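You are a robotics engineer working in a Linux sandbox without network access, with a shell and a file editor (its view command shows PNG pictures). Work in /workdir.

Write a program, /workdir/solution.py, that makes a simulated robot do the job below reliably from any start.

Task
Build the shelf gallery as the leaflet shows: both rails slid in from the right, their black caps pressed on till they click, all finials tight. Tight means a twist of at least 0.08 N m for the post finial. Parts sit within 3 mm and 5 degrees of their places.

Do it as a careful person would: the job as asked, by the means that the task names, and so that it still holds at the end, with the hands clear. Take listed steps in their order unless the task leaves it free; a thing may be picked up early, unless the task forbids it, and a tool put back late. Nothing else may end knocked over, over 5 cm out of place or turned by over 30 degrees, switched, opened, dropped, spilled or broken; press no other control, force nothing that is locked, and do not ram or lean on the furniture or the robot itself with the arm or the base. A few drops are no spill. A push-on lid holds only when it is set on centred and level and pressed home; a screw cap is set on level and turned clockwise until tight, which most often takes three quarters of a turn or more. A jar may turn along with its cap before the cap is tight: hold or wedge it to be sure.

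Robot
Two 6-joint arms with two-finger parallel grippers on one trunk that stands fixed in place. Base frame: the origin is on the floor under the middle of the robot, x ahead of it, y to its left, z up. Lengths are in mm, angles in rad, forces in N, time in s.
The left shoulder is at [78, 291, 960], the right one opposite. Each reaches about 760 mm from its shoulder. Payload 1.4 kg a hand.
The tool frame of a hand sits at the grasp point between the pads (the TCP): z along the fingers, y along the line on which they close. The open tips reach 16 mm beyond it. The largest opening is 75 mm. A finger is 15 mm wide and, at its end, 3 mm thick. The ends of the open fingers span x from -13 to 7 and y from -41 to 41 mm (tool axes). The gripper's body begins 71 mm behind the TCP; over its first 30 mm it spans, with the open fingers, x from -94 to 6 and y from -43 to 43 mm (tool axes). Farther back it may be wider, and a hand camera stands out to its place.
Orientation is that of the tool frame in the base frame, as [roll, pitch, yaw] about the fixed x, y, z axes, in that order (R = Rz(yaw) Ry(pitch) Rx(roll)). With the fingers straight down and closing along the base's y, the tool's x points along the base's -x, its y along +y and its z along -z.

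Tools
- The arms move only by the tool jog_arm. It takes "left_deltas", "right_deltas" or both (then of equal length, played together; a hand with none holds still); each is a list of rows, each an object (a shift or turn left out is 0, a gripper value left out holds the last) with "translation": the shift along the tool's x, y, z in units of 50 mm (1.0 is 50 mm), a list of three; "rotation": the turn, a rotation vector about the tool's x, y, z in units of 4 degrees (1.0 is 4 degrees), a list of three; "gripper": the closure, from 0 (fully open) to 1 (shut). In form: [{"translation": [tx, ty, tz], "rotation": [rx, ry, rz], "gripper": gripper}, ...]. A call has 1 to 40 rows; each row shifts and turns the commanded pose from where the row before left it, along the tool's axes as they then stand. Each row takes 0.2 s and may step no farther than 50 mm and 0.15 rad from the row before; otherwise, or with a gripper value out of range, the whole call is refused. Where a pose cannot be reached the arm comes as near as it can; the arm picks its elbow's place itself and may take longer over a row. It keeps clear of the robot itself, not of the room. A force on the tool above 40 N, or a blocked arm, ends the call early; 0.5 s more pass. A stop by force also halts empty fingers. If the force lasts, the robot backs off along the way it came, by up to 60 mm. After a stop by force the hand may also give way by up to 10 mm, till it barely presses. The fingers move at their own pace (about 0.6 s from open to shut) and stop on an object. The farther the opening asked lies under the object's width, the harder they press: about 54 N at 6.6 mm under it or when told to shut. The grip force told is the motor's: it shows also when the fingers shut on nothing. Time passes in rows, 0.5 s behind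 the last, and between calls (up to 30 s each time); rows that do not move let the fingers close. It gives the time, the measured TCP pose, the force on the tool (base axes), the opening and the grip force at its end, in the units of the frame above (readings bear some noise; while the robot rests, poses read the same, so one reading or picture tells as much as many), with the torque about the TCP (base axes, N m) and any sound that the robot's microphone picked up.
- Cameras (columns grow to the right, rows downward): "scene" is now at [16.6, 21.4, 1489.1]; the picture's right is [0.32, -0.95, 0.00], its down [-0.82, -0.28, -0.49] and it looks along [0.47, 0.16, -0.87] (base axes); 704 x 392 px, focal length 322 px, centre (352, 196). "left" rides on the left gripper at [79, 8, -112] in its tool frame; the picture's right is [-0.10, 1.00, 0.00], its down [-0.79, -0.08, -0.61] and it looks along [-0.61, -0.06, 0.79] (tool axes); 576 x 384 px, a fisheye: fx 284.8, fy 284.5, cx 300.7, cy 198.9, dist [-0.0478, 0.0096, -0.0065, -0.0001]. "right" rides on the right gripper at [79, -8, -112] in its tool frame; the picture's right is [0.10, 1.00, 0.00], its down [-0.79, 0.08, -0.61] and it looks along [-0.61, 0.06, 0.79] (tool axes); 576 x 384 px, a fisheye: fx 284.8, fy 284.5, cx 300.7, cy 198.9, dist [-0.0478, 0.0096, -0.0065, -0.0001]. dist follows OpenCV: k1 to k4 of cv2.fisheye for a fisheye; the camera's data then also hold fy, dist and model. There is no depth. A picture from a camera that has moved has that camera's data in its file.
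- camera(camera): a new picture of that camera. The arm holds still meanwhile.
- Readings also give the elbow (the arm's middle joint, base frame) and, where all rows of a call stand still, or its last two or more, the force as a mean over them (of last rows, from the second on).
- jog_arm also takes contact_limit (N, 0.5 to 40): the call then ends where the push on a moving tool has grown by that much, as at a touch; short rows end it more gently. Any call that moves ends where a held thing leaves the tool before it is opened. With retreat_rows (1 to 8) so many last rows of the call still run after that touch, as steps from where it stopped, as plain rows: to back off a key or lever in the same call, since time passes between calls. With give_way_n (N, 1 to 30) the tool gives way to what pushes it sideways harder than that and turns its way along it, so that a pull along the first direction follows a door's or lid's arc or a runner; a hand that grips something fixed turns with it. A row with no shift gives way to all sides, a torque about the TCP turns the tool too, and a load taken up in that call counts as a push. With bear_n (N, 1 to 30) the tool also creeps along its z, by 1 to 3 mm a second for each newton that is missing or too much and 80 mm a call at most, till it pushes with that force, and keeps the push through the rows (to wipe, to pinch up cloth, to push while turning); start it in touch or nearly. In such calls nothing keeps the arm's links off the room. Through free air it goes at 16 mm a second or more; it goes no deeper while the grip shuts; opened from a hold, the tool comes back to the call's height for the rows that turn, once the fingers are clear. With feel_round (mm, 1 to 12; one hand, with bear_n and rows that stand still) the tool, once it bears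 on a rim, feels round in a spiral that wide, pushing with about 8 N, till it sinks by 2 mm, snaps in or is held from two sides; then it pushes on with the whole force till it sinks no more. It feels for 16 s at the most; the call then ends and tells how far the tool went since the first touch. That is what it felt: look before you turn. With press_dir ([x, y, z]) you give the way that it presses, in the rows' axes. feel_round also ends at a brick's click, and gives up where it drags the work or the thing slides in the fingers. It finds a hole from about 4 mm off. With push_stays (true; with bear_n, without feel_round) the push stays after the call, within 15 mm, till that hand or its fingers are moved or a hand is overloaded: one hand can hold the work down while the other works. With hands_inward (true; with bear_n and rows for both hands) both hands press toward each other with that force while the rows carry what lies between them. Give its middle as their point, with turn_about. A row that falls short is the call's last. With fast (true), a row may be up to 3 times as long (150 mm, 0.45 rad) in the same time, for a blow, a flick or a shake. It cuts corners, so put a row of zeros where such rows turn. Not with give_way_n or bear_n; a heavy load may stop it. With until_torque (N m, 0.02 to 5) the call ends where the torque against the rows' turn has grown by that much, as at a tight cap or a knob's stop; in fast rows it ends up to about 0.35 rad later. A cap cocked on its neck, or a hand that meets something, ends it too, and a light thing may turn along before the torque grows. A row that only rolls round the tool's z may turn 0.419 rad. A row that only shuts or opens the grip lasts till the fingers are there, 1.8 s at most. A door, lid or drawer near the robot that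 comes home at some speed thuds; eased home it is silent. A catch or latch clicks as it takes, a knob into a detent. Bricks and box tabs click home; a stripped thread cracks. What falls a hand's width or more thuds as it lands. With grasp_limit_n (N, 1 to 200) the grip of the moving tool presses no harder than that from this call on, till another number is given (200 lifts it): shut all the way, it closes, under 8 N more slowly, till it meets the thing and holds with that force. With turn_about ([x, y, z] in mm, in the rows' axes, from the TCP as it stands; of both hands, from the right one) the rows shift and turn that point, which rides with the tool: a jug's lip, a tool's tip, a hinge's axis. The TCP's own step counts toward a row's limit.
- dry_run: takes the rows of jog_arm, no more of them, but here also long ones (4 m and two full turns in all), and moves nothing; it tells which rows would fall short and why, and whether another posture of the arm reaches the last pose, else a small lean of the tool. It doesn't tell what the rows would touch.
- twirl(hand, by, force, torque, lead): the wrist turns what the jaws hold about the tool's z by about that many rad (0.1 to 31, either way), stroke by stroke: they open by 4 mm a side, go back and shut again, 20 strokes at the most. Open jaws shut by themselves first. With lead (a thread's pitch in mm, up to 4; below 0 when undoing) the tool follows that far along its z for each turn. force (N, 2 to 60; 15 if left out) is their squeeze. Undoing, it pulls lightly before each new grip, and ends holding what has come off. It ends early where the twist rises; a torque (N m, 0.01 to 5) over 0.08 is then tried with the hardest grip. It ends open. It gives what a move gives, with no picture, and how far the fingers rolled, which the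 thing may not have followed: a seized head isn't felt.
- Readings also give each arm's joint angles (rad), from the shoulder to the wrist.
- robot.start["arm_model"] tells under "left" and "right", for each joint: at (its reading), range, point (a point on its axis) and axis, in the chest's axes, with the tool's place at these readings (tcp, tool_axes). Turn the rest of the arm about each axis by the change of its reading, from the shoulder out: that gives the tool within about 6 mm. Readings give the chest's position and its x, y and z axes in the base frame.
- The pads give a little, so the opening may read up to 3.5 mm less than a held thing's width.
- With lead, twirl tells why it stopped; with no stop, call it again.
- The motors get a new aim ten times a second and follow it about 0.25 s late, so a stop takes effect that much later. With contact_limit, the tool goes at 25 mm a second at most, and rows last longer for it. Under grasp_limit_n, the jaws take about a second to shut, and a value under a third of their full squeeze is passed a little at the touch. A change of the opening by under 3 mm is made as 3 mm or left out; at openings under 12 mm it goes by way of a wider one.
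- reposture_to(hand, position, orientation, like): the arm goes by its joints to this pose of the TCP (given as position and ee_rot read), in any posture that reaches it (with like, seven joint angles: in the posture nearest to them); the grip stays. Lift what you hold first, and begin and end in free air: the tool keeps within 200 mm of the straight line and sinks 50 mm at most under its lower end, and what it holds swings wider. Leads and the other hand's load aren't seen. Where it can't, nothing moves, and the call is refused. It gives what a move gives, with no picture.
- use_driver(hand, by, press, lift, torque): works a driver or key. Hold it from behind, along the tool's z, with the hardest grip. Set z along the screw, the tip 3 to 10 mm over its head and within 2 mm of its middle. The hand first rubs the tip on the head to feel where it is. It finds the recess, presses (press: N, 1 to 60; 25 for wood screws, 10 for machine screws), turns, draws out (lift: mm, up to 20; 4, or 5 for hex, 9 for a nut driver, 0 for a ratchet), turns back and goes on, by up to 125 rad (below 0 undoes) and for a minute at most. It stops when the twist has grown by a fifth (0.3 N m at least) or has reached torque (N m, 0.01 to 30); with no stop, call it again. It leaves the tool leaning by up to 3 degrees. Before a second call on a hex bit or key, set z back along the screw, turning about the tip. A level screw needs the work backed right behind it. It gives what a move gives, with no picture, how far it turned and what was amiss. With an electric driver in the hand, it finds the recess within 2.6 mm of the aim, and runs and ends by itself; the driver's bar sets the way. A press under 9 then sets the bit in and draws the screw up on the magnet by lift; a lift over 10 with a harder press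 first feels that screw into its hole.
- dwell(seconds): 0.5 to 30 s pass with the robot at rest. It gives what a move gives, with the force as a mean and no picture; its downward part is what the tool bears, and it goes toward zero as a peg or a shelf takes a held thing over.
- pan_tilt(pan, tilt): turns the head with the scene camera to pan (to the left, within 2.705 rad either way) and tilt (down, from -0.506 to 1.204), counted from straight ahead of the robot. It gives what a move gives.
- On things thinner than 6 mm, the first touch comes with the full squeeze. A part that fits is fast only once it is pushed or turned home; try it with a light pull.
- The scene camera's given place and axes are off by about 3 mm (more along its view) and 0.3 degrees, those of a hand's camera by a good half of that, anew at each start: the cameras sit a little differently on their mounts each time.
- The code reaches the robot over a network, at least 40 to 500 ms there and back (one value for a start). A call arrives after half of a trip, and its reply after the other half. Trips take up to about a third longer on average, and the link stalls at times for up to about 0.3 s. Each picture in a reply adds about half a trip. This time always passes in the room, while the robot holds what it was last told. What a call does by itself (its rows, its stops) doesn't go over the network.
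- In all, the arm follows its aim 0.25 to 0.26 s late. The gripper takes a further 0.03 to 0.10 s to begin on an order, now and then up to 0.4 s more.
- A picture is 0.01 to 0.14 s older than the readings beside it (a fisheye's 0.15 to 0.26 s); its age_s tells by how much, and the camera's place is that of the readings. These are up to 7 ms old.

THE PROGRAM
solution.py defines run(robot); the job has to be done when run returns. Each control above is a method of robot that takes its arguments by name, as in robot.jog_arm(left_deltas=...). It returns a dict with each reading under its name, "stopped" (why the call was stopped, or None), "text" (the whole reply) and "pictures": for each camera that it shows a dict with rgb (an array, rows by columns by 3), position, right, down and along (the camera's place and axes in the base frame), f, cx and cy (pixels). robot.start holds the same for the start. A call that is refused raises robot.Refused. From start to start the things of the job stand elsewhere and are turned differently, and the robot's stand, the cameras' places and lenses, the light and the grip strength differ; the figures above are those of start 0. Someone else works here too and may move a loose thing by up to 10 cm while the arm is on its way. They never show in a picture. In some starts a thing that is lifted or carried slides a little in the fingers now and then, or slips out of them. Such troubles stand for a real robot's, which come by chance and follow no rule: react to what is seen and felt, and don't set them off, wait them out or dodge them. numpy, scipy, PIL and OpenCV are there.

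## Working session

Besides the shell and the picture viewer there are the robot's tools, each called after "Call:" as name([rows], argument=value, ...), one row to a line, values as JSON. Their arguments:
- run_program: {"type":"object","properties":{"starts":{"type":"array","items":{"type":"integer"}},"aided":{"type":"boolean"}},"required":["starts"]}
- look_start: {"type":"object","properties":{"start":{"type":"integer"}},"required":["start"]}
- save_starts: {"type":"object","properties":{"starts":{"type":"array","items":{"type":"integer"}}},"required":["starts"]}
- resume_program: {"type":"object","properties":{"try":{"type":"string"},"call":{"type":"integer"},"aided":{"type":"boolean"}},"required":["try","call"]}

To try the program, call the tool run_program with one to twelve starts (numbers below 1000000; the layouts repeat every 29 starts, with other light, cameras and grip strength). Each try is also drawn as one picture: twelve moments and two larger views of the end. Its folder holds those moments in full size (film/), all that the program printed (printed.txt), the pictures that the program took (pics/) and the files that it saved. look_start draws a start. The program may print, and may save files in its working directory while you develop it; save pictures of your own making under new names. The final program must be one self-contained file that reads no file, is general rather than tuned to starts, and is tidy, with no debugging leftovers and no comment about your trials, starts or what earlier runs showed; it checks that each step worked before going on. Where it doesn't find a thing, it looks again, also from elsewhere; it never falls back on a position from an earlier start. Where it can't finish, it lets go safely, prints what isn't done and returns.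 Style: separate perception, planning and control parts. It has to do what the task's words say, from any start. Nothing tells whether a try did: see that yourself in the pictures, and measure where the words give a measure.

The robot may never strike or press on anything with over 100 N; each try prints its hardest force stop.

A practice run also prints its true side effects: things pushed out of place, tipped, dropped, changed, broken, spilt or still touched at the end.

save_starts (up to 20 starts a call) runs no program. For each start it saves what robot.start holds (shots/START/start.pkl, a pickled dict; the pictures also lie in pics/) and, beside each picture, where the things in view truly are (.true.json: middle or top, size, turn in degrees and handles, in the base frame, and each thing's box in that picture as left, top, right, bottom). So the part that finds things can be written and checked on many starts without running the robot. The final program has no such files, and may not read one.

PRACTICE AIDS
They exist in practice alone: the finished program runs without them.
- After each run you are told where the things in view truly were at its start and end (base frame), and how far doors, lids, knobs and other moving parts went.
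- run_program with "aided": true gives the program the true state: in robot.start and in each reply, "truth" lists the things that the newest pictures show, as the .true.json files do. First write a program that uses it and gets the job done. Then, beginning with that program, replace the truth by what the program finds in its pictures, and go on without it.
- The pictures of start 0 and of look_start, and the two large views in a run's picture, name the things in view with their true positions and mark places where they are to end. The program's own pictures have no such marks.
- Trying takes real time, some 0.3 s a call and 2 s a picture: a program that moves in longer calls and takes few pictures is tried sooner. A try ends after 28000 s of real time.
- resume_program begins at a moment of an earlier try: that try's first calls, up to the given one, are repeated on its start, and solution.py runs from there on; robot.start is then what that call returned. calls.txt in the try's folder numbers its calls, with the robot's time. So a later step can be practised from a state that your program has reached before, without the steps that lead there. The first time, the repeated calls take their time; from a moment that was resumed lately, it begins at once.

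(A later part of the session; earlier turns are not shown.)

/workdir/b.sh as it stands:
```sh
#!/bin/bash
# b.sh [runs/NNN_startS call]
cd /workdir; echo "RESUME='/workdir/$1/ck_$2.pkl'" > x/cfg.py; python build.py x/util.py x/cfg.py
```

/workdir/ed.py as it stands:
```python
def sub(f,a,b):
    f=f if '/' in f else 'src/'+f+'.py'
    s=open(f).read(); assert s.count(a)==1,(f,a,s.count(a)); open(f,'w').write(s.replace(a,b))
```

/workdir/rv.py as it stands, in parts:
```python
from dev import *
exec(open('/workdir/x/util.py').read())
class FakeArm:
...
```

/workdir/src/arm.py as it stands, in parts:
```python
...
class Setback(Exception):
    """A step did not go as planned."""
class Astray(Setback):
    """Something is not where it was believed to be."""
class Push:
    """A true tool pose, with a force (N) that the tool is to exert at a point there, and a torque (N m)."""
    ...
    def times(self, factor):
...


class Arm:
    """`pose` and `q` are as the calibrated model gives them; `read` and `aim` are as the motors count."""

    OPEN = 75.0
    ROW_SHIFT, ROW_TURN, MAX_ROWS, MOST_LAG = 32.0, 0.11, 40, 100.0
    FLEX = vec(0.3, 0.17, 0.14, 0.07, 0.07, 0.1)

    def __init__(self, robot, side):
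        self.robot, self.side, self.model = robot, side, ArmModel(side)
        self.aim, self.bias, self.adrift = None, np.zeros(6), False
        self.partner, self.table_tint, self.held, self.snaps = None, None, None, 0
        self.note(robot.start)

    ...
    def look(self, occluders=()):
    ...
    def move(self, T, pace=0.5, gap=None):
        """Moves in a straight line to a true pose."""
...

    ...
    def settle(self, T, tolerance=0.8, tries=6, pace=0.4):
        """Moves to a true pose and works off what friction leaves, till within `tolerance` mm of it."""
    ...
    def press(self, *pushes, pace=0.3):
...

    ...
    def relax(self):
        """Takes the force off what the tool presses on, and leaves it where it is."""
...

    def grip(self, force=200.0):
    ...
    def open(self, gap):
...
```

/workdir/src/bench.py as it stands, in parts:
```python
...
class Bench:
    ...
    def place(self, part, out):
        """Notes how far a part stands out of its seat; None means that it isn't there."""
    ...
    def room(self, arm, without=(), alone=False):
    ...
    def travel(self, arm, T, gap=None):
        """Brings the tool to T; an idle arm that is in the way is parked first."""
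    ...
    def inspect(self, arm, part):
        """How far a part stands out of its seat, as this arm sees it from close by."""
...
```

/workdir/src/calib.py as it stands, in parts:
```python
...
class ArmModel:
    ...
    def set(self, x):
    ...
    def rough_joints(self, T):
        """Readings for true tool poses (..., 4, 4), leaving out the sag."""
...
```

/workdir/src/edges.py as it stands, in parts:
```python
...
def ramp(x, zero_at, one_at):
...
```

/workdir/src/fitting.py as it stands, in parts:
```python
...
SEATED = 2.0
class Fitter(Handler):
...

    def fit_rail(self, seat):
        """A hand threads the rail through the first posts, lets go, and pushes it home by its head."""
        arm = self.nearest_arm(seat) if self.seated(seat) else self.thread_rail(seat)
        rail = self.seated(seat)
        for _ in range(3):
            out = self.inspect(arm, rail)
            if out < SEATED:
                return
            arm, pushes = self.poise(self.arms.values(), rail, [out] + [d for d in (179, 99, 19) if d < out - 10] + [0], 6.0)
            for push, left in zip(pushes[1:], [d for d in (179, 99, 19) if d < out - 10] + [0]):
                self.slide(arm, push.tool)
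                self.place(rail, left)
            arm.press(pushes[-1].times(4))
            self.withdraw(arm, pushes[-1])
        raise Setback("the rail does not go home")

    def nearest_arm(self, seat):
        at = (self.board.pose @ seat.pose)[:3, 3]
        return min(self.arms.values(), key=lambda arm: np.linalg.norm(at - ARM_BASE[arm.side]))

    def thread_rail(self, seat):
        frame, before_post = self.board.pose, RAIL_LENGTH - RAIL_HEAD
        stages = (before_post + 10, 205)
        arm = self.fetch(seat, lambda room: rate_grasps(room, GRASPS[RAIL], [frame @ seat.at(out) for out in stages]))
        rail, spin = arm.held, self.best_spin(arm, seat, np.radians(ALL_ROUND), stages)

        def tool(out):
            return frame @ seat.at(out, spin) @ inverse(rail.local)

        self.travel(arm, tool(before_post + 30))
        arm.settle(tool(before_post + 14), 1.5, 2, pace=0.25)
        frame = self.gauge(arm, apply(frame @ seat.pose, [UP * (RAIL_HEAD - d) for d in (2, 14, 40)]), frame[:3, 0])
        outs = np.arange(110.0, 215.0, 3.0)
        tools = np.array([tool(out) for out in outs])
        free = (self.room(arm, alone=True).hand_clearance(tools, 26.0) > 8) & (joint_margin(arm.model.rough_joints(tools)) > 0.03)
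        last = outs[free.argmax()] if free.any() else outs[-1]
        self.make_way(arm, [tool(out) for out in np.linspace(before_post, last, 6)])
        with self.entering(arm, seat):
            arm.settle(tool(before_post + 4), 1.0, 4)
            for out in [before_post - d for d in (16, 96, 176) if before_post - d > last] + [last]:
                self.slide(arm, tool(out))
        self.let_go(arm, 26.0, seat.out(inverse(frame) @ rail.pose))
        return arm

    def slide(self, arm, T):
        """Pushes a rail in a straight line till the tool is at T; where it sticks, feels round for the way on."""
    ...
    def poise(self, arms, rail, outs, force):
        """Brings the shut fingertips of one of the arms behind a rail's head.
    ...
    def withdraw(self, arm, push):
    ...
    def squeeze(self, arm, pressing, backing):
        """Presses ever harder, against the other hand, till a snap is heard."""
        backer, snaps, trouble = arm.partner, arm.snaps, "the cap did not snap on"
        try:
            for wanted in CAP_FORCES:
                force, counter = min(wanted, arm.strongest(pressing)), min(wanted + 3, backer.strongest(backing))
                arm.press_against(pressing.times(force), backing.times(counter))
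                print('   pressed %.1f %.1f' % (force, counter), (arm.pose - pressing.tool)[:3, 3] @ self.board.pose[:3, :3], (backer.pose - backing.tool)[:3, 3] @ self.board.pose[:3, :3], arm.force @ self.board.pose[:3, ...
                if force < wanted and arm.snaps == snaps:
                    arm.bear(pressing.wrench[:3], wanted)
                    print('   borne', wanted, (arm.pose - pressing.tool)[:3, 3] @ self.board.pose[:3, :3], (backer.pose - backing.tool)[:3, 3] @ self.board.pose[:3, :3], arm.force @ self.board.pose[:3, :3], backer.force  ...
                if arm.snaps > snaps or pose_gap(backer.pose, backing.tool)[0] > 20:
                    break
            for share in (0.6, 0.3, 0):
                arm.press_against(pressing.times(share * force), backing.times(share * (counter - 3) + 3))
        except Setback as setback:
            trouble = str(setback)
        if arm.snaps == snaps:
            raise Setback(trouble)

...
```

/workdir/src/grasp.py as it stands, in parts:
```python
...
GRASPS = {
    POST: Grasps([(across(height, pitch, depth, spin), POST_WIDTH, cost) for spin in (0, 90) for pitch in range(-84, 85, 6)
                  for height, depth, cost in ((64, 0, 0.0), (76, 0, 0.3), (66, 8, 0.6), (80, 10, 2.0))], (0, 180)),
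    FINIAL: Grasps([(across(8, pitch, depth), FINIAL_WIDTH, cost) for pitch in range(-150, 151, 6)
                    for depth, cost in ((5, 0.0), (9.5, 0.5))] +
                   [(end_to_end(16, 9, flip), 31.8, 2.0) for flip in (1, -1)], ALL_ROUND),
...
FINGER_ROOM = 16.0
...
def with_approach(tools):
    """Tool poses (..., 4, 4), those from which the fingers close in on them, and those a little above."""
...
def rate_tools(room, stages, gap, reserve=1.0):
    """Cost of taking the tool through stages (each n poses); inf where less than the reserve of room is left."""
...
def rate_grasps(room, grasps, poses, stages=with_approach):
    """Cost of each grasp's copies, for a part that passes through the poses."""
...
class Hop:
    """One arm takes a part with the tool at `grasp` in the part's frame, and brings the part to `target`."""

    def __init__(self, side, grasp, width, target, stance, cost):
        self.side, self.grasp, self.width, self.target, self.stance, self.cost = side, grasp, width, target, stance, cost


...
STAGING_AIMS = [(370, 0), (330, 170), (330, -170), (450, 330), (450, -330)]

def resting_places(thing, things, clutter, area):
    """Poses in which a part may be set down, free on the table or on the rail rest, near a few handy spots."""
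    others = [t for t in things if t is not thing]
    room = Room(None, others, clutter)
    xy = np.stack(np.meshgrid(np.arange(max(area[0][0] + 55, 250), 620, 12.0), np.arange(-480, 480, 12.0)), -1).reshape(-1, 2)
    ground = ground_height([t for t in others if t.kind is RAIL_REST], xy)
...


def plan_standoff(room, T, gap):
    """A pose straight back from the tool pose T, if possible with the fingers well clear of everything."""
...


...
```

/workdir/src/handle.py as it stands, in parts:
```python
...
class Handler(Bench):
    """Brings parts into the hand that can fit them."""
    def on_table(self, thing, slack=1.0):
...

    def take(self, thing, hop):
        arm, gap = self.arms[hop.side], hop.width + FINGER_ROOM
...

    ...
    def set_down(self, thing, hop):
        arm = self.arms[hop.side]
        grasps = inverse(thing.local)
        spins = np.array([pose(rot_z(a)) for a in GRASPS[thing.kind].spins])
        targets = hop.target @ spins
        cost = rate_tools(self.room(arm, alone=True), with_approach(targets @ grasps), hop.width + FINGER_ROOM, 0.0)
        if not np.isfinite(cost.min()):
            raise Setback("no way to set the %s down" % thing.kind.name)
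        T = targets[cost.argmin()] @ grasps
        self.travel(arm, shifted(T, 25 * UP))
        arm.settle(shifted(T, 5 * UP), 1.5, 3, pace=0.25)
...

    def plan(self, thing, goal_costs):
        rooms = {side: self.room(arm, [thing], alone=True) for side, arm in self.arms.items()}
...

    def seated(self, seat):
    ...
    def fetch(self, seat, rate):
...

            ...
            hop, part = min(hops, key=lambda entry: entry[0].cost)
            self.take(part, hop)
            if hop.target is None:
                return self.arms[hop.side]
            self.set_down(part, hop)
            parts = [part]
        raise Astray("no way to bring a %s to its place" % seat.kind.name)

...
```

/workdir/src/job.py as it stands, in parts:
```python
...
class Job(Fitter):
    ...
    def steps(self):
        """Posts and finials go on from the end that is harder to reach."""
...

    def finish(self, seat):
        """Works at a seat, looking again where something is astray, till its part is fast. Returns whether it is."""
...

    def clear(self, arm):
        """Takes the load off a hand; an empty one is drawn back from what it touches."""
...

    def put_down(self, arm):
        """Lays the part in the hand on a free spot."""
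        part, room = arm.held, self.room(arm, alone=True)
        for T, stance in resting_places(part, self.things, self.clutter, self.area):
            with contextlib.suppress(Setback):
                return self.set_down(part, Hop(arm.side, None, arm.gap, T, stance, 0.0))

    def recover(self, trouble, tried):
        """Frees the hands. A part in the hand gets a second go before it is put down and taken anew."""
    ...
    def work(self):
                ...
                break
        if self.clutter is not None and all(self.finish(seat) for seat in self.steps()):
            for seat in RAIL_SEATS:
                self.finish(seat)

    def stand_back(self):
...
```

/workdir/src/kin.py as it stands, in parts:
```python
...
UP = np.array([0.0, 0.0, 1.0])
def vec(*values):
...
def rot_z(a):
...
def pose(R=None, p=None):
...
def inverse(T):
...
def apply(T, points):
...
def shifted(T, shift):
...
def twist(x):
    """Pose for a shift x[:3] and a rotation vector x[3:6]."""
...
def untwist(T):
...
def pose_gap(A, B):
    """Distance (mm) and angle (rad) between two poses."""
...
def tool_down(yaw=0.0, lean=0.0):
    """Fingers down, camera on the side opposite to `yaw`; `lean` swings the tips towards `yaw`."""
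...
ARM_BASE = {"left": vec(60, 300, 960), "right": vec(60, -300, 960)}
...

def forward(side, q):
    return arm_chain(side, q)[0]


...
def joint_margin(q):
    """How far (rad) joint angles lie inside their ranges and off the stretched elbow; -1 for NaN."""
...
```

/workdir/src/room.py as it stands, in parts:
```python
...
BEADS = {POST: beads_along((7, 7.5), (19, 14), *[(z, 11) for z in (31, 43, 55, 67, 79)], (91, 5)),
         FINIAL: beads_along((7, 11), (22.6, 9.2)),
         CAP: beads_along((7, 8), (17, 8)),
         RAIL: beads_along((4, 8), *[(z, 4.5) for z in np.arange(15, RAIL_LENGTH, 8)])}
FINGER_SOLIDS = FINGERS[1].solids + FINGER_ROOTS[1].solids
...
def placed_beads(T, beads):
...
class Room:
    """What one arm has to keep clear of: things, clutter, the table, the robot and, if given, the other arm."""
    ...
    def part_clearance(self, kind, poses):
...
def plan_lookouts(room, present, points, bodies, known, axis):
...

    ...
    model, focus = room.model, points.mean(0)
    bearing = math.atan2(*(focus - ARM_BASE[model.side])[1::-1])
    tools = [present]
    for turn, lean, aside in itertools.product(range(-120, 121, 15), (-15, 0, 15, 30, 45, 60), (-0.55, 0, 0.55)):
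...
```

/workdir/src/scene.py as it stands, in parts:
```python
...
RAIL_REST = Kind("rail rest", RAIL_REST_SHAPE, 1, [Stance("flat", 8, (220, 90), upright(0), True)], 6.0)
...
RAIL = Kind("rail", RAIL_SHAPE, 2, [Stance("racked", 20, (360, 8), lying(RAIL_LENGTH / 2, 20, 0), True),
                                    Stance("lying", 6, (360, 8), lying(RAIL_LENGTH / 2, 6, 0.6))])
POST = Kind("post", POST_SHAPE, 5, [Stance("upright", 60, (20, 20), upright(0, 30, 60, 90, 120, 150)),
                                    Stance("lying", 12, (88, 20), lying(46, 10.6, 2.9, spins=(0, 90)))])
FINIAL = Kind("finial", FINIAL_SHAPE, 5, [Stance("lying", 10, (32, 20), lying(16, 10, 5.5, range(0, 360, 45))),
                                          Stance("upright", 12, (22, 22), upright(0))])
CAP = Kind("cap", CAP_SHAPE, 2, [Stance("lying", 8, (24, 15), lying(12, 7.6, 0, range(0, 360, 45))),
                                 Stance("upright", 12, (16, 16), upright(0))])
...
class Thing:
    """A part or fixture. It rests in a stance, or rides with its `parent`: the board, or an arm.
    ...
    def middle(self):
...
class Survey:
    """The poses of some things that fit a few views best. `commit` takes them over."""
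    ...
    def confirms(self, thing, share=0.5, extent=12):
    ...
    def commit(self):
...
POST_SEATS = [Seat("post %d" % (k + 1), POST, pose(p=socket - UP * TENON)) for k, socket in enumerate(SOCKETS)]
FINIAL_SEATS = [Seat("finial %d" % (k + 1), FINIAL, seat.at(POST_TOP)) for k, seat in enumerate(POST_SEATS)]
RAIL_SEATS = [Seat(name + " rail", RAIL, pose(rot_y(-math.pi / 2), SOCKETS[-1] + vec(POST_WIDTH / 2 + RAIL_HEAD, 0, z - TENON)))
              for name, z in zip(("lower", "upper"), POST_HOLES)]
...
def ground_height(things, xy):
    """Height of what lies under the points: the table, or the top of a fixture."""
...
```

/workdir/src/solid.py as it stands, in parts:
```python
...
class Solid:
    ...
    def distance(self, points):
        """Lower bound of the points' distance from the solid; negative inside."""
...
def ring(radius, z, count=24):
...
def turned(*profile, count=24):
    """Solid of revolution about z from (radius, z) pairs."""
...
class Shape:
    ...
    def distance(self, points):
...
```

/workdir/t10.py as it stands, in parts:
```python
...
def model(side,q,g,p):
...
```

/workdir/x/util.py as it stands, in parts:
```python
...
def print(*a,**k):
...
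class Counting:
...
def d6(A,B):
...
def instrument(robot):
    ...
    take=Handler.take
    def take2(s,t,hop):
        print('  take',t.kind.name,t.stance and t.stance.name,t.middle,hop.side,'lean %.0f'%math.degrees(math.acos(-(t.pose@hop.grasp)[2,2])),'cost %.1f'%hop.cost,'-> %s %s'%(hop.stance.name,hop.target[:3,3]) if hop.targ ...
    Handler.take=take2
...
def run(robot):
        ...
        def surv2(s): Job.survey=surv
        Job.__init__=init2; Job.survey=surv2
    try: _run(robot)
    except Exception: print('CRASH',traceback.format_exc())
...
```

```bash
cd /workdir && python - <<'EOF'
from ed import sub
K,R,A,G,B,H,F,J=['/workdir/src/%s.py'%n for n in 'kin room arm grasp bench handle fitting job'.split()]
s=open(G).read(); a=s.index('def resting_places'); b=s.index('def plan_standoff')
open(G,'w').write(s[:a]+'''def free_spots(things, clutter, area):
    """Points on the table or on the rail rest, and how much even, free ground lies round each."""
    xy = np.stack(np.meshgrid(np.arange(max(area[0][0] + 55, 250), 620, 12.0),
                              np.arange(max(area[0][1] + 90, -480), 480, 12.0)), -1).reshape(-1, 2)
    ground = ground_height([t for t in things if t.kind is RAIL_REST], xy)
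    free = np.linalg.norm(xy[:, None] - Room(None, things, clutter).beads[:, :2], axis=-1).min(1, initial=100.0)
    for radius in (90, 75, 60, 45, 30, 15):
        around = xy[:, None] + ring(radius, 0, 16)[:, :2]
        uneven = np.maximum(ground_height(things, around), clutter.height(around)) != ground[:, None]
        free[uneven.any(1)] = np.minimum(free, radius - 15)[uneven.any(1)]
    free[ground_height(things, xy) != ground] = 0
    return np.column_stack([xy, ground]), np.minimum(free, 70)


def resting_places(thing, things, clutter, area):
    """Poses in which a part may be set down near a few handy spots, each with its stance."""
    others = [t for t in things if t is not thing]
    room, (spots, free) = Room(None, others, clutter), free_spots(others, clutter, area)
    for aim in STAGING_AIMS:
        spot = spots[(np.linalg.norm(spots[:, :2] - aim, axis=1) - 3 * free + 1e4 * (free < 25)).argmin()]
        for stance in thing.kind.stances:
            for turn in np.radians(np.arange(0, 360, 30)) if stance.name == "lying" or thing.kind is POST else [0.0]:
                for local in stance.poses[:2 if thing.kind is POST and stance.name == "lying" else 1]:
                    T = pose(rot_z(turn), spot) @ local
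                    if not stance.on_table and room.part_clearance(thing.kind, shifted(T, 12 * UP)[None])[0] > 6:
                        yield T, stance


CATCH_POINTS = {POST: (60, 70, 80), FINIAL: (6.6, 22.6), CAP: (11,)}
CATCH_WIDTH = 34.0


def bearing_of(point, side):
    return np.arctan2(point[..., 1] - ARM_BASE[side][1], point[..., 0] - ARM_BASE[side][0])


def plan_catch(room, thing):
    """A cost, and a tool pose that just catches hold of a far part with level fingers, however the part is turned."""
    bearing = bearing_of(thing.middle, room.model.side)
    tools = np.array([pose(tool_down(bearing + math.radians(turn), math.radians(lean)), apply(thing.pose, height * UP)) @
                      pose(p=-depth * UP) for turn in range(-60, 61, 5) for lean in range(10, 85, 2)
                      for height in CATCH_POINTS[thing.kind] for depth in (5, 8, 10.5, 13)])
    beads = placed_beads(thing.pose, BEADS[thing.kind])
    local = (beads[:, :3] - tools[:, None, :3, 3]) @ tools[:, :3, :3]
    missed = np.maximum(np.min([solid.distance(local * vec(1, 0, 1)) for solid in FINGER_SOLIDS], axis=0), 0)
    half = np.where(missed < beads[:, 3], np.sqrt(np.maximum(beads[:, 3] ** 2 - missed ** 2, 0)), -1e3)
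    high, low = (local[..., 1] + half).max(1), (local[..., 1] - half).min(1)
    tools[:, :3, 3] += tools[:, :3, 1] * (high + low)[:, None] / 2
    cost = rate_tools(room, with_approach(tools), CATCH_WIDTH + FINGER_ROOM, 0.3) + (high - low) / 8
    cost += 6 * ramp(np.take_along_axis(local[..., 2], half.argmax(1)[:, None], 1)[:, 0], 5, 13) ** 2
    cost[high - low > CATCH_WIDTH + 3] = np.inf
    return cost.min(), tools[cost.argmin()]


def haul_targets(thing, side, things, spots, free):
    """Poses of a part that is drawn to the free spots with the hand leaning as before, and their costs."""
    origin = vec(*thing.middle[:2], ground_height(things, thing.middle[:2]))
    spots, free = spots[free >= 40][::3], free[free >= 40][::3]
    turns = bearing_of(spots, side) - bearing_of(origin, side)
    targets = np.array([pose(rot_z(turn), spot) @ pose(p=-origin) @ thing.pose for turn, spot in zip(turns, spots)])
    return targets, np.abs(np.linalg.norm((spots - ARM_BASE[side])[:, :2], axis=1) - 450) / 30 - free / 15


'''+s[b:])
sub(G,'''    """One arm takes a part with the tool at `grasp` in the part's frame, and brings the part to `target`."""

    def __init__(self, side, grasp, width, target, stance, cost):
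        self.side, self.grasp, self.width, self.target, self.stance, self.cost = side, grasp, width, target, stance, cost
''','''    """One arm takes a part with the tool at `grasp` in the part's frame, and brings the part to `target`."""

    def __init__(self, side, grasp, width, target, stance, cost):
        self.side, self.grasp, self.width, self.target, self.stance, self.cost = side, grasp, width, target, stance, cost
''')
s=open(H).read(); a=s.index('    def take(self'); b=s.index('    def plan(self')
open(H,'w').write(s[:a]+'''    def take(self, thing, arm, grasp, width, slack=4.5):
        """Grips a part with the tool at `grasp` in its frame; the fingers have to stop within `slack` of `width`."""
        gap = width + FINGER_ROOM
        self.travel(arm, plan_standoff(self.room(arm, alone=True), thing.pose @ grasp, gap), gap)
        survey = Survey([self.look(arm)], [self.on_table(thing)], self.things, (12, 6, 3.5, 2.5))
        if not survey.confirms(thing, 0.45):
            raise Astray("the %s is not where it was" % thing.kind.name)
        survey.commit()
        shorter = thing.pose @ grasp @ np.array([pose(p=-back * UP) for back in np.arange(0, 3.1, 0.5)])
        T = shorter[(joint_margin(arm.model.rough_joints(shorter)) > 0.005).argmax()]
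        arm.settle(shifted(T, -min(pose_gap(T, arm.pose)[0], 30) * T[:3, 2]), 2.0, 2)
        for rise in (0, 1.5, 3, 4.5):
            arm.settle(shifted(T, rise * UP), 1.2, 4, pace=0.25)
            arm.grip()
            print('   grip', d6(T, arm.pose), 'gap', arm.gap)
            if arm.gap < width + 1.5:
                break
            arm.open(gap)
        if not width - slack < arm.gap < width + 1.5:
            self.let_go(arm, gap)
            raise Astray("the fingers missed the %s" % thing.kind.name)
        unaligned = untwist(inverse(arm.pose) @ thing.pose @ grasp) * vec(1, 0, 1, 0, 1, 0)
        way = UP if thing.seat is None else self.board.pose[:3, :3] @ thing.seat.way
        thing.parent, thing.local, thing.seat, arm.held = arm, twist(unaligned) @ inverse(grasp), None, thing
        arm.move(shifted(T, 25 * way), 0.25)

    def let_go(self, arm, gap, out=None):
        """Opens the fingers without load on them and draws them back; a part is left so far `out` of its seat."""
        arm.relax()
        thing, arm.held = arm.held, None
        if thing is not None:
            self.place(thing, out)
        arm.open(gap)
        arm.move(plan_standoff(self.room(arm), arm.pose, gap), 0.25)

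    def set_down(self, arm, targets, stance, costs=0.0, room=None):
        """Sets the part in the hand down in the handiest of some poses."""
        thing, gap = arm.held, arm.gap + FINGER_ROOM
        tools = targets @ inverse(thing.local)
        costs = costs + rate_tools(room or self.room(arm, alone=True), with_approach(tools), gap, 0.0)
        if not np.isfinite(costs.min()):
            raise Setback("no way to set the %s down" % thing.kind.name)
        T, target = tools[costs.argmin()], targets[costs.argmin()]
        self.travel(arm, shifted(T, 25 * UP))
        arm.settle(shifted(T, 5 * UP), 1.5, 3, pace=0.25)
        arm.press(Push(shifted(T, -UP), -1.5 * UP, apply(target, thing.shape.middle)), pace=0.15)
        self.let_go(arm, gap)
        thing.pose, thing.stance = shifted(target, (thing.pose - target)[:3, 3] * vec(1, 1, 0)), stance

    def rest(self, arm, T, stance):
        """Sets the part in the hand down at T, turned about its own axis as suits the arm."""
        self.set_down(arm, T @ np.array([pose(rot_z(a)) for a in GRASPS[arm.held.kind].spins]), stance)

    def room_when_built(self, arm):
        built = [Thing(seat.kind, self.board.pose @ seat.pose) for seat in POST_SEATS + RAIL_SEATS + FINIAL_SEATS]
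        return Room(arm.model, built + [t for t in self.things if t.kind.top is not None], self.clutter)

    def within_reach(self, thing):
        return any(rate_grasps(self.room_when_built(arm), GRASPS[thing.kind], [thing.pose]).min() < 6
                   for arm in self.arms.values())

    def haul(self, thing):
        """Catches hold of a part as it lies and draws it nearer. Returns whether there is a way to."""
        plans = [(*plan_catch(self.room(arm, [thing], alone=True), thing), arm) for arm in self.arms.values()]
        cost, T, arm = min(plans, key=lambda plan: plan[0])
        if np.isfinite(cost):
            others = [t for t in self.things if t is not thing]
            targets, costs = haul_targets(thing, arm.side, others, *free_spots(others, self.clutter, self.area))
            grasp = inverse(thing.pose) @ T
            costs += rate_tools(self.room_when_built(arm), [targets @ grasp], CATCH_WIDTH, 0.0)
            self.take(thing, arm, grasp, CATCH_WIDTH, CATCH_WIDTH - 8)
            self.set_down(arm, targets, thing.stance, costs)
        return np.isfinite(cost)

'''+s[b:])
sub(H,'''    def set_down(self, arm, targets, stance, costs=0.0, room=None):''','''    def set_down(self, arm, targets, stance, costs=0.0):''')
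sub(H,'rate_tools(room or self.room(','rate_tools(self.room(')
sub(H,'''            self.take(part, hop)
            if hop.target is None:
                return self.arms[hop.side]
            self.set_down(part, hop)
            parts = [part]
''','''            arm = self.arms[hop.side]
            self.take(part, arm, hop.grasp, hop.width)
            if hop.target is None:
                return arm
            self.rest(arm, hop.target, hop.stance)
            parts = [part]
        if any(self.haul(part) for part in parts if part.kind in CATCH_POINTS and part.parent is None):
            raise Astray("a %s had to be drawn nearer first" % seat.kind.name)
''')
sub(R,'''    bearing = math.atan2(*(focus - ARM_BASE[model.side])[1::-1])
''','''    bearing = bearing_of(focus, model.side)
''')
sub(G,'''def bearing_of(point, side):
    return np.arctan2(point[..., 1] - ARM_BASE[side][1], point[..., 0] - ARM_BASE[side][0])


''','')
sub(K,'''def forward(side, q):''','''def bearing_of(point, side):
    return np.arctan2(point[..., 1] - ARM_BASE[side][1], point[..., 0] - ARM_BASE[side][0])


def forward(side, q):''')
s=open(J).read(); a=s.index('    def finish(self'); b=s.index('    def clear(self')
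open(J,'w').write(s[:a]+'''    def persist(self, name, step):
        """Works at a step, looking again where something is astray, till it is done. Returns whether it is."""
        trouble = None
        for tried in range(self.TRIES):
            try:
                if trouble is not None:
                    self.recover(trouble, tried)
                step()
                return True
            except (Setback, self.robot.Refused) as setback:
                print("%s: %s" % (name, setback))
                trouble = setback
        return False

    def gather(self):
        """Draws nearer the parts that are hard to reach, or will be once the gallery stands."""
        for arm in self.arms.values():
            if arm.held is not None:
                self.put_down(arm)
        far = [t for t in self.things if t.kind in CATCH_POINTS and not self.within_reach(t)]
        if sum(self.haul(part) for part in far):
            self.survey()

    def finish(self, seat):
        fit = {POST: self.fit_post, RAIL: self.fit_rail, CAP: self.fit_cap, FINIAL: self.fit_finial}[seat.kind]
        done = self.persist(seat.name, lambda: seat in self.fast or fit(seat))
        if done:
            self.fast.add(seat)
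        return done

    def check_rails(self):
        """The capped rails can still slide a little, so they are pushed home till both are seen to be there."""
        for _ in range(3):
            if not sum(self.push_home(seat, 1.2) for seat in RAIL_SEATS):
                return

'''+s[b:])
sub(J,"return self.set_down(part, Hop(arm.side, None, arm.gap, T, stance, 0.0))","return self.rest(arm, T, stance)")
sub(J,'''        part, room = arm.held, self.room(arm, alone=True)
        for T, stance in resting_places(part, self.things''','''        for T, stance in resting_places(arm.held, self.things''')
sub(J,'''        if self.clutter is not None and all(self.finish(seat) for seat in self.steps()):
            for seat in RAIL_SEATS:
                self.finish(seat)
''','''        if self.clutter is not None:
            self.persist("gathering", self.gather)
            if all(self.finish(seat) for seat in self.steps()) and not self.persist("rails", self.check_rails):
                self.fast -= set(RAIL_SEATS)
''')
s=open(F).read(); a=s.index('    def fit_rail(self'); b=s.index('    def thread_rail(self')
open(F,'w').write(s[:a]+'''    def fit_rail(self, seat):
        """A hand threads the rail through the first posts, lets go, and pushes it home by its head."""
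        arm = None if self.seated(seat) else self.thread_rail(seat)
        for _ in range(4):
            arm = self.push_home(seat, SEATED, arm)
            if arm is None:
                return
        raise Setback("the rail does not go home")

    def push_home(self, seat, tolerance, observer=None):
        """Pushes on a rail's head if it is seen to stand out by more than the tolerance; returns the arm that did."""
        rail = self.seated(seat)
        nearest = min(self.arms.values(), key=lambda arm: np.linalg.norm(rail.pose[:3, 3] - ARM_BASE[arm.side]))
        out = self.inspect(observer or nearest, rail)
        if out < tolerance:
            return None
        stages = [left for left in (179, 99, 19) if left < out - 10] + [0]
        arm, pushes = self.poise(self.arms.values(), rail, [out] + stages, 6.0)
        for push, left in zip(pushes[1:], stages):
            self.slide(arm, push.tool)
            self.place(rail, left)
        arm.press(pushes[-1].times(4))
        self.withdraw(arm, pushes[-1])
        return arm

'''+s[b:])
sub(J,"if not sum(self.push_home(seat, 1.2) for seat in RAIL_SEATS):","if not any([self.push_home(seat, 1.2) for seat in RAIL_SEATS]):")
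sub('/workdir/x/util.py','''    def take2(s,t,hop):
        print('  take',t.kind.name,t.stance and t.stance.name,t.middle,hop.side,'lean %.0f'%math.degrees(math.acos(-(t.pose@hop.grasp)[2,2])),'cost %.1f'%hop.cost,'-> %s %s'%(hop.stance.name,hop.target[:3,3]) if hop.target is not None else ''); take(s,t,hop)''','''    def take2(s,t,arm,grasp,*a):
        print('  take',t.kind.name,t.stance and t.stance.name,t.middle,arm.side,'lean %.0f'%math.degrees(math.acos(-(t.pose@grasp)[2,2])),a); take(s,t,arm,grasp,*a)
    sd=Handler.set_down
    def sd2(s,arm,*a):
        t=arm.held; sd(s,arm,*a); print('  set down',t.kind.name,t.stance.name,t.middle)
    Handler.set_down=sd2''')
sub('/workdir/x/util.py','''        Job.__init__=init2; Job.survey=surv2''','''        Job.__init__=init2; Job.survey=surv2
        gather=Job.gather; Job.gather=lambda s: None if s.fast else gather(s)''')
EOF
sed -i 's/MAX_ROWS, MOST_LAG = 32.0, 0.11, 40, 100.0/MAX_ROWS, MOST_LAG = 32.0, 0.11, 40, 70.0/' src/arm.py; ./b.sh runs/026_start3 223
```

```text
2679 lines
```

Call:
resume_program(try="runs/026_start3", call=223, aided=true)

```text
start 3: the program ran to its end; ended at 4412 s after 1848 calls; force stops 0; side effects: none; picture: runs/034_start3/film.png
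truly, at the start (base frame, mm): oak shelf board middle [509.0, 91.0, 742.0], turned 108.0 degrees; gallery post middle [470.0, 643.0, 778.0], turned 118.0 degrees; gallery post middle [674.0, 308.0, 778.0], turned -33.0 degrees; gallery post middle [589.0, 554.0, 778.0], turned -81.0 degrees; gallery post middle [530.0, 552.0, 778.0], turned -156.0 degrees; gallery post middle [659.0, 465.0, 778.0], turned -26.0 degrees; gallery rail middle [267.0, 30.0, 750.0], turned -172.0 degrees; gallery rail middle [316.0, 37.0, 750.0], turned -172.0 degrees; post finial middle [360.0, -185.0, 740.0], turned -54.0 degrees; post finial middle [348.0, -278.0, 740.0], turned -41.0 degrees; post finial middle [370.0, -336.0, 740.0], turned 174.0 degrees; post finial middle [463.0, -264.0, 740.0], turned 178.0 degrees; post finial middle [439.0, -304.0, 740.0], turned -10.0 degrees; rail end cap middle [270.0, 354.0, 746.0], turned -160.0 degrees; rail end cap middle [317.0, 372.0, 746.0], turned -160.0 degrees; post holder middle [450.0, 455.0, 742.0], turned -90.0 degrees
truly, at the end (base frame, mm): oak shelf board middle [528.0, 100.0, 742.0], turned 113.0 degrees; gallery post middle [570.0, 118.0, 785.0], turned 110.0 degrees; gallery post middle [632.0, -29.0, 785.0], turned -67.0 degrees; gallery post middle [538.0, 191.0, 785.0], turned -69.0 degrees; gallery post middle [601.0, 44.0, 785.0], turned 111.0 degrees; gallery post middle [507.0, 265.0, 785.0], turned -67.0 degrees; gallery rail middle [572.0, 113.0, 807.0], turned 23.0 degrees; gallery rail middle [572.0, 113.0, 775.0], turned 23.0 degrees; post finial middle [632.0, -29.0, 840.0], turned -121.0 degrees; post finial middle [570.0, 118.0, 840.0], turned -163.0 degrees; post finial middle [507.0, 265.0,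 840.0], turned -144.0 degrees; post finial middle [538.0, 191.0, 840.0], turned -128.0 degrees; post finial middle [601.0, 44.0, 840.0], turned 179.0 degrees; rail end cap middle [642.0, -51.0, 775.0], turned -157.0 degrees; rail end cap middle [642.0, -52.0, 807.0], turned -157.0 degrees; end cap rest middle [301.0, 365.0, 735.0], turned -70.0 degrees
[2071] The shelf gallery is built.
```

```bash
cd /workdir && grep -v "^\[[0-9]*\]     #\|turned\|grip " runs/034_start3/log.txt | cut -c1-260 | head -90
```

```text
[223]   take cap lying [258.6 351.6 746.3] left lean 42 (np.float64(15.2),)
[245]   set down cap upright [ 385.4 -119.8  742. ]
[245]   take cap upright [ 385.4 -119.8  742. ] right lean 48 (np.float64(15.2),)
[276]    slipped on [-2.1 -1.8 -2.5  0.1 -0.1 -0.1] True backing [ 3.2 -0.8  1.4  0.5 -0.  -0.7]
[277]    pressed 6.0 9.0 [-6.8  2.  -0.3] [ 0.8  1.1 -1.5] [-6.5 -0.1 -1.5] [ 8.9  0.1 -0.7]
[278]    pressed 10.2 14.0 [-10.2   0.7   0.6] [ 2.5 -0.1 -1.3] [-11.1  -0.6  -1.4] [14.1 -0.2  0.4]
[279]    borne 11 [-9.8  0.1  0.4] [ 2.4 -0.1 -1.3] [-12.1  -0.1  -0.6] [14.  -0.3 -0.2] 6
right_joint angles: [0.145, 1.197, 0.0, 1.127, 0.243, 0.792, 1.368]
right_elbow: [322.9, -262.1, 1055.9]
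right joints allow a turn about the tool's z of: [0.524, -3.491]
chest position: [0.0, -0.1, 960.1]
chest axes: [[1.0, 0.0, 0.0], [0.0, 1.0, 0.0], [0.0, 0.0, 1.0]]
head pan, tilt: [0.105, 1.07]
[280]    pressed 10.2 17.0 [-9.9  0.1  0.4] [ 3.8 -1.4 -1.2] [-12.2  -0.2   0. ] [16.7  1.7  0. ]
[281]    ! heard: snap
[281]    borne 14 [-7.3 -1.4  0.6] [ 3.8 -1.4 -1.2] [-14.    0.2   0. ] [16.8  0.3  0.1] 5, 1.194, 0.0, 1.138, 0.223, 0.801, 1.388]
right_elbow: [322.1, -260.0, 1057.0]
right joints allow a turn about the tool's z of: [0.524, -3.491]
chest position: [-0.1, -0.1, 960.1]
chest axes: [[1.0, 0.0, 0.0001], [0.0, 1.0, -0.0001], [-0.0001, 0.0001, 1.0]]
head pan, tilt: [0.105, 1.07]
heard: snap
[290] DONE cap of the lower rail t=701 TRUE [-25.3   2.9   3.8] yaw -90 tilt 90 board [509.0, 91.0]
[290]   take rail racked [254.6  25.5 749.8] left lean 4 (np.float64(7.8),)
[308]   OFF right [ 1.3  1.6 -3.   1.2  0.9  0.7] goal [ 50.2  53.2  64.   -0.4 -16.1 -10.4] [-0.1 -0.7  0.2]
[311]   OFF right [ 1.1  3.3 -4.5  2.2  0.7  0.6] goal [68.6 53.1 70.1  1.2 37.6 25.5] [-1.  -3.1 -0.3]
[323]   OFF left [-0.2  0.6 -2.5  1.5  0.1 -0.2] goal [15.9 34.6 82.2 45.4 -3.1 -0.5] [-0.3  0.9  0.2]
[324]   inspect upper rail 163.0 TRUE [ -0.3  -0.3 -32.5] yaw -90 tilt 90 board [509.0, 91.0]
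[341]   OFF left [-0.1  0.8 -2.9  1.7  0.1  0.2] goal [ 13.7  50.3  66.2  66.   11.4 -69.8] [0.3 0.3 1.1]
[342]   inspect upper rail -0.1 TRUE [-0.3 -0.3 -0.5] yaw -90 tilt 90 board [509.0, 91.0]
[342] DONE upper rail t=820 TRUE [-0.3 -0.3 -0.5] yaw -90 tilt 90 board [509.0, 91.0]
[342]   take cap lying [305.4 369.2 746.2] left lean 42 (np.float64(15.2),)
[355]   OFF right [ 1.4 -2.5  3.  -0.2  0.5  1.1] goal [-39.2   2.9  98.3  70.5   0.1  -5.5] [ 0.8 -0.7  0.3]
[365]   set down cap upright [ 273.6 -171.5  742. ]
[365]   take cap upright [ 273.6 -171.5  742. ] right lean 48 (np.float64(15.2),)
[370]   OFF right [ 3.7 -1.   2.3 -4.5  0.7  4.6] goal [  0.3  14.4 149.9  10.2 -47.6 -88.2] [ 0.7 -0.3 -0.4]
[382]   OFF right [ 1.4 -2.9  7.2 -5.1  0.5  1.7] goal [  3.7  78.9  33.8  48.1 -46.5  70.9] [ 5.3  0.1 -0.2]
[406]    slipped on [-10.6 -15.8   5.9   1.4   0.8   1.2] True backing [-5.3 -1.   2.7  0.5 -1.5 -0. ]
[407]    pressed 6.0 9.0 [  5.  10. -14.] [-6.1 -0.3  6.3] [-5.3 -0.6 -0.2] [ 7.7  0.3 -0.3]
[408]    pressed 10.4 14.0 [  2.    9.6 -14.4] [-4.7 -1.5  6.6] [-9.6  3.7  0. ] [11.7 -0.7 -0.4]
[409]    borne 11 [  3.    9.5 -13.9] [-4.9 -1.4  6.6] [-11.7   0.    0.2] [11.9 -0.3  0.2] joint angles: [0.152, 1.285, 0.0, 0.843, 0.644, 0.777, 1.353]
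right_elbow: [330.0, -258.8, 1035.0]
right joints allow a turn about the tool's z of: [0.698, -3.491]
chest position: [-0.1, -0.1, 960.1]
chest axes: [[1.0, 0.0, 0.0001], [0.0, 1.0, 0.0], [-0.0001, 0.0, 1.0]]
head pan, tilt: [0.105, 1.07]
[410]    pressed 10.4 14.8 [  3.    9.5 -13.9] [-4.7 -1.6  6.7] [-12.1   1.6   0.9] [12.3  1.4 -1.5]
[411]    borne 14 [  4.9   9.2 -13.9] [-4.9 -1.7  6.7] [-13.4   1.8   1.1] [12.8  0.5  0.1] t_joint angles: [0.155, 1.272, 0.0, 0.862, 0.63, 0.789, 1.37]
right_elbow: [329.0, -257.9, 1038.3]
right joints allow a turn about the tool's z of: [0.524, -3.491]
chest position: [-0.1, -0.1, 960.1]
chest axes: [[1.0, 0.0, 0.0001], [0.0, 1.0, 0.0], [-0.0001, 0.0, 1.0]]
head pan, tilt: [0.105, 1.07]
[412]    pressed 10.4 14.8 [  5.    9.  -13.9] [-5.  -1.7  6.8] [-13.6   1.7   1. ] [12.8  0.5  0.6]
[413]    borne 17 [  7.7   8.6 -13.6] [-5.1 -1.7  6.9] [-16.1   2.9   1.9] [13.5  0.3  0.5] ngles: [0.161, 1.257, 0.0, 0.887, 0.609, 0.803, 1.395]
right_elbow: [328.0, -257.0, 1040.9]
right joints allow a turn about the tool's z of: [0.524, -3.491]
chest position: [-0.1, -0.2, 960.1]
chest axes: [[1.0, 0.0, 0.0002], [0.0, 1.0, 0.0001], [-0.0002, -0.0001, 1.0]]
head pan, tilt: [0.105, 1.07]
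[414]    pressed 10.4 14.8 [  7.7   8.6 -13.6] [-5.1 -1.7  6.9] [-16.6   3.3   1.9] [13.2  0.3  0.9]
[415]    borne 20 [ 10.2   7.9 -13.3] [-5.1 -1.7  7. ] [-18.5   5.    3.1] [13.6  0.2  0.6] ngles: [0.168, 1.244, 0.0, 0.909, 0.592, 0.822, 1.424]
right_elbow: [326.0, -254.8, 1045.1]
right joints allow a turn about the tool's z of: [0.524, -3.491]
chest position: [-0.2, -0.2, 960.1]
chest axes: [[1.0, 0.0, 0.0002], [0.0, 1.0, 0.0001], [-0.0002, -0.0001, 1.0]]
head pan, tilt: [0.105, 1.07]
[416]    pressed 10.4 14.8 [ 10.2   7.4 -13.2] [-5.1 -1.9  7. ] [-18.5   5.    2.6] [13.7  0.4  1. ]
[417]    borne 23 [ 15.2   1.5 -13.1] [-4.2 -2.1  7. ] [-20.9   6.1   4.1] [14.7  0.1  0.9] t angles: [0.18, 1.23, 0.0, 0.929, 0.55, 0.857, 1.464]
right_elbow: [324.8, -252.1, 1048.0]
right joints allow a turn about the tool's z of: [0.524, -3.665]
chest position: [-0.2, -0.2, 960.1]
chest axes: [[1.0, 0.0, 0.0002], [0.0, 1.0, 0.0001], [-0.0002, -0.0001, 1.0]]
head pan, tilt: [0.105, 1.07]
[425] cap of the upper rail: the cap did not snap on
[425] SETBACK in <lambda> fit_cap squeeze
[430]   take cap upright [595.8 -75.2 807.5] right lean 44 (np.float64(15.2),)
[434] cap of the upper rail: no clear way for the right arm
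[434] SETBACK in <lambda> fit_cap fetch take2 take travel
[436]    ! right hand out of reach, approached as far as the arm can: row 5 (row 5: joint 6 at its end (1 is at the shoul
[438] cap of the upper rail: a pose lay out of reach
[438] SETBACK in rec2 recover clear relax glide jog
[497] SURVEY {'board': 1, 'post holder': 1, 'rail rest': 1, 'cap rest': 1, 'rail': 2, 'post': 5, 'finial': 5, 'cap': 2} board [512.9  96.3] 111.8
[497]   take cap lying [596.4 -59.5 761.4] right lean 30 (34.0, 26.0)
[516]   set down cap lying [ 498.2 -384.1  737.4]
[516] cap of the upper rail: a cap had to be drawn nearer first
[516] SETBACK in <lambda> fit_cap fetch
[575] SURVEY {'board': 1, 'post holder': 1, 'rail rest': 1, 'cap rest': 1, 'rail': 2, 'post': 5, 'finial': 5, 'cap': 2} board [511.5  97.5] 112.0
[575]   take cap lying [ 489.1 -377.1  737.9] right lean 30 (np.float64(15.2),)
[606]    slipped on [-12.9  -0.3  -7.5  -0.6  -0.4   0.5] False backing [-5.3 -1.   3.6  0.3 -1.7  0.4]
```

```bash
cd /workdir && sed -i "s/, arm.reply\['text'\]\[-300:\])/)/" src/fitting.py && grep "^\[" runs/034_start3/log.txt | grep -v "^\[[0-9]*\]     #\|turned.*False\|grip \|OFF\|pressed\|borne" | cut -c1-170 | sed -n '38,120p'; grep -c OFF runs/034_start3/log.txt
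```

```text
[671] SETBACK in <lambda> fit_finial set_on_stud
[690]    set on [10.1 -1.9  9. ]
[703]    set on [ 9.3 -1.4  9.3]
[716]    set on [10.9 -1.2  9.5]
[719] finial 1: the finial does not go over its stud
[719] SETBACK in <lambda> fit_finial set_on_stud
[729] ce: [0.9, 1.5, -0.8]
[734]    ! right hand out of reach, approached as far as the arm can: row 3 (row 3: joint 4 at its end (1 is at the shoul
[744]   set down finial lying [393.2  -0.7 740. ]
[799] SURVEY {'board': 1, 'post holder': 1, 'rail rest': 1, 'cap rest': 1, 'rail': 2, 'post': 5, 'finial': 5, 'cap': 2} board [512.1  97.2] 111.9
[799]   take finial lying [ 347.  -188.1  740.6] right lean 29 (np.float64(20.4),)
[824]    set on [-2.9 -3.1  8. ]
[834]    set on [ 3.5 -0.2 11.4]
[845]    set on [-0.8 -2.2 10.7]
[848] finial 1: the finial does not go over its stud
[848] SETBACK in <lambda> fit_finial set_on_stud
[880] SURVEY {'board': 1, 'post holder': 1, 'rail rest': 1, 'cap rest': 1, 'rail': 2, 'post': 5, 'finial': 4, 'cap': 2} board [512.3  97.2] 111.9
[896]    set on [ 1.1 -2.   8.1]
[909]    set on [ 1.1 -0.4  9.2]
[925]    set on [ 1.2 -0.4  6.2]
[928]    stroke right 120 lean 66
[948]    turned 0.38 True [4.  2.9 0.8] [ 3.4 -3.8  0.8] [4.5 0.8 3.8] 20.0
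[965]    ! stopped in row 1 (right hand): the held thing left the tool; the commanded pose is now the measured one
[967] finial 1: stopped in row 1 (right hand): the held thing left the tool; the commanded pose is now the measured one
[1026] SURVEY {'board': 1, 'post holder': 1, 'rail rest': 1, 'cap rest': 1, 'rail': 2, 'post': 5, 'finial': 5, 'cap': 2} board [516.6  96.6] 113.0
[1026]    stroke right 112 lean 60
[1106]    turned 2.53 True [5.9 1.1 2.5] [5.6 0.4 2.1] [6.  1.6 2.1] 20.5
[1158]    turned 4.33 True [8.4 2.  4.1] [ 3.9 -1.2  1.6] [ 3.9 -1.3  1.3] 20.0
[1196]    turned 5.31 True [ 0.7 -1.5 -0.3] [ 0.5 -2.5  0.2] [1.4 0.8 0.1] 20.2
[1207]    turned 5.36 True [5.8 2.1 2.4] [ 1.  -1.  -0.6] [ 1.2 -0.4 -1.7] 19.8
[1213]   inspect finial 1 NONE TRUE [ 0.2 -1.2 -0. ] yaw -58 tilt 0 board [528.0, 100.0]
[1213] finial 1: the finial 1 is not to be seen in its place
[1213] SETBACK in <lambda> fit_finial insp2 inspect
[1272] SURVEY {'board': 1, 'post holder': 1, 'rail rest': 1, 'cap rest': 1, 'rail': 2, 'post': 5, 'finial': 5, 'cap': 2} board [516.2  97.2] 113.1
[1272]    stroke right 112 lean 60
[1283]    turned 0.04 True [4.  1.1 1.4] [3.3 0.2 1.8] [4.  1.8 1.9] 20.0
[1294]    turned 0.09 True [1.5 0.8 0.9] [ 1.4 -0.2  0.3] [0.6 0.2 0.1] 19.8
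[1300]   inspect finial 1 -0.3 TRUE [ 0.2 -1.2 -0. ] yaw -54 tilt 0 board [528.0, 100.0]
[1300] DONE finial 1 t=2596 TRUE [ 0.2 -1.2 -0. ] yaw -54 tilt 0 board [528.0, 100.0]
[1300]   take finial lying [ 424.4 -306.9  740.8] right lean 17 (np.float64(20.4),)
[1328]    set on [0.1 0.4 6.3]
[1331]    stroke left 120 lean 48
[1408]    turned 2.80 True [ 0.6 -0.7  0.3] [ 2.8 -0.2  2.7] [ 3.3 -0.8  3.8] 20.5
[1419]    turned 2.96 True [5.  2.1 3.6] [3.6 0.6 3.4] [ 4.6 -0.2  2.9] 20.5
[1425]   inspect finial 2 2.9 TRUE [ 0.8 -0.7  3. ] yaw -84 tilt 0 board [528.0, 100.0]
[1425] finial 2: the finial is not down on its post
[1425] SETBACK in <lambda> fit_finial
[1429]    stroke left 120 lean 48
[1520]    turned 3.13 True [-3.  -1.2 -1.8] [ 1.  -0.1  0.5] [ 2.2 -0.5 -0.3] 20.0
[1530]    turned 3.18 True [0.6 0.6 0.3] [ 1.5 -1.3  1.4] [ 1.3 -0.3  3. ] 20.0
[1536]   inspect finial 2 0.2 TRUE [-0.1 -0.3 -0. ] yaw 66 tilt 0 board [528.0, 100.0]
[1536] DONE finial 2 t=3096 TRUE [-0.1 -0.3 -0. ] yaw 66 tilt 0 board [528.0, 100.0]
[1536]   take finial lying [395.7   0.  740.3] right lean 24 (np.float64(20.4),)
[1567]    set on [-0.1 -0.   6.2]
[1570]    stroke left 144 lean 36
[1588]    turned 0.60 True [-0.8  0.4  0.5] [0.8 0.2 4. ] [0.8 0.1 4.7] 20.2
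[1686]    turned 5.16 True [ 0.2 -0.   1.2] [ 3.8 -0.3  3.7] [3.2 0.2 4.2] 20.0
[1709]    turned 6.02 True [ 0.8 -0.4  0.3] [ 0.5 -0.2  2.5] [-1.   1.1  2.8] 20.0
[1718]    turned 6.07 True [-0.9 -0.1 -0.1] [-0.4 -1.1  1. ] [-0.2 -0.5  1.4] 19.8
[1724]   inspect finial 3 0.1 TRUE [ 0.2 -0.7 -0. ] yaw 84 tilt 0 board [528.0, 100.0]
[1724] DONE finial 3 t=3533 TRUE [ 0.2 -0.7 -0. ] yaw 84 tilt 0 board [528.0, 100.0]
[1724]   take finial lying [ 449.  -267.5  740.9] right lean 4 (np.float64(20.4),)
[1741]   set down finial lying [ 452.5 -325.4  740. ]
[1741]   take finial lying [ 452.5 -325.4  740. ] right lean 36 (np.float64(20.4),)
[1776]    set on [0.2 1.3 6.3]
[1779]    stroke left 224 lean 12
[1858]    turned 6.02 True [0.8 0.2 0.3] [ 1.  -0.5  0.8] [-0.8 -0.4  1.6] 20.0
[1869]    turned 6.07 True [-0.7  0.5  1.7] [0.3 0.4 5.1] [ 1.5 -0.2  4.7] 20.2
[1876]   inspect finial 4 0.3 TRUE [-0.1  0.2 -0. ] yaw -61 tilt 0 board [528.0, 100.0]
[1876] DONE finial 4 t=3937 TRUE [-0.1  0.2 -0. ] yaw -61 tilt 0 board [528.0, 100.0]
[1876]   take finial lying [ 356.  -338.5  739.9] right lean 4 (np.float64(20.4),)
[1893]   set down finial lying [ 451.5 -323.2  740. ]
[1893]   take finial lying [ 451.5 -323.2  740. ] right lean 29 (np.float64(20.4),)
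[1928]    set on [ 0.2 -0.7  6.1]
[1931]    stroke left 232 lean 0
[2011]    turned 6.00 True [-0.6 -0.   0.3] [-0.8  0.2  0.4] [-1.7 -0.2  0.7] 20.2
[2022]    turned 6.04 True [0.3 0.3 0.1] [0.1 0.2 0.4] [0.3 0.3 0.1] 20.0
[2028]   inspect finial 5 0.0 TRUE [ 0.1 -0.1 -0. ] yaw -79 tilt 0 board [528.0, 100.0]
[2028] DONE finial 5 t=4329 TRUE [ 0.1 -0.1 -0. ] yaw -79 tilt 0 board [528.0, 100.0]
[2032]   inspect lower rail 1.2 TRUE [ 1.7 -1.  -0.2] yaw -90 tilt 90 board [528.0, 100.0]
[2045]   inspect upper rail 2.8 TRUE [ 3.  -0.4 -0.5] yaw -90 tilt 90 board [528.0, 100.0]
[2062]   inspect lower rail -0.4 TRUE [ 0.8 -0.6 -0.2] yaw -90 tilt 90 board [528.0, 100.0]
[2065]   inspect upper rail 0.3 TRUE [ 0.8 -0.6 -0.5] yaw -90 tilt 90 board [528.0, 100.0]
12
```

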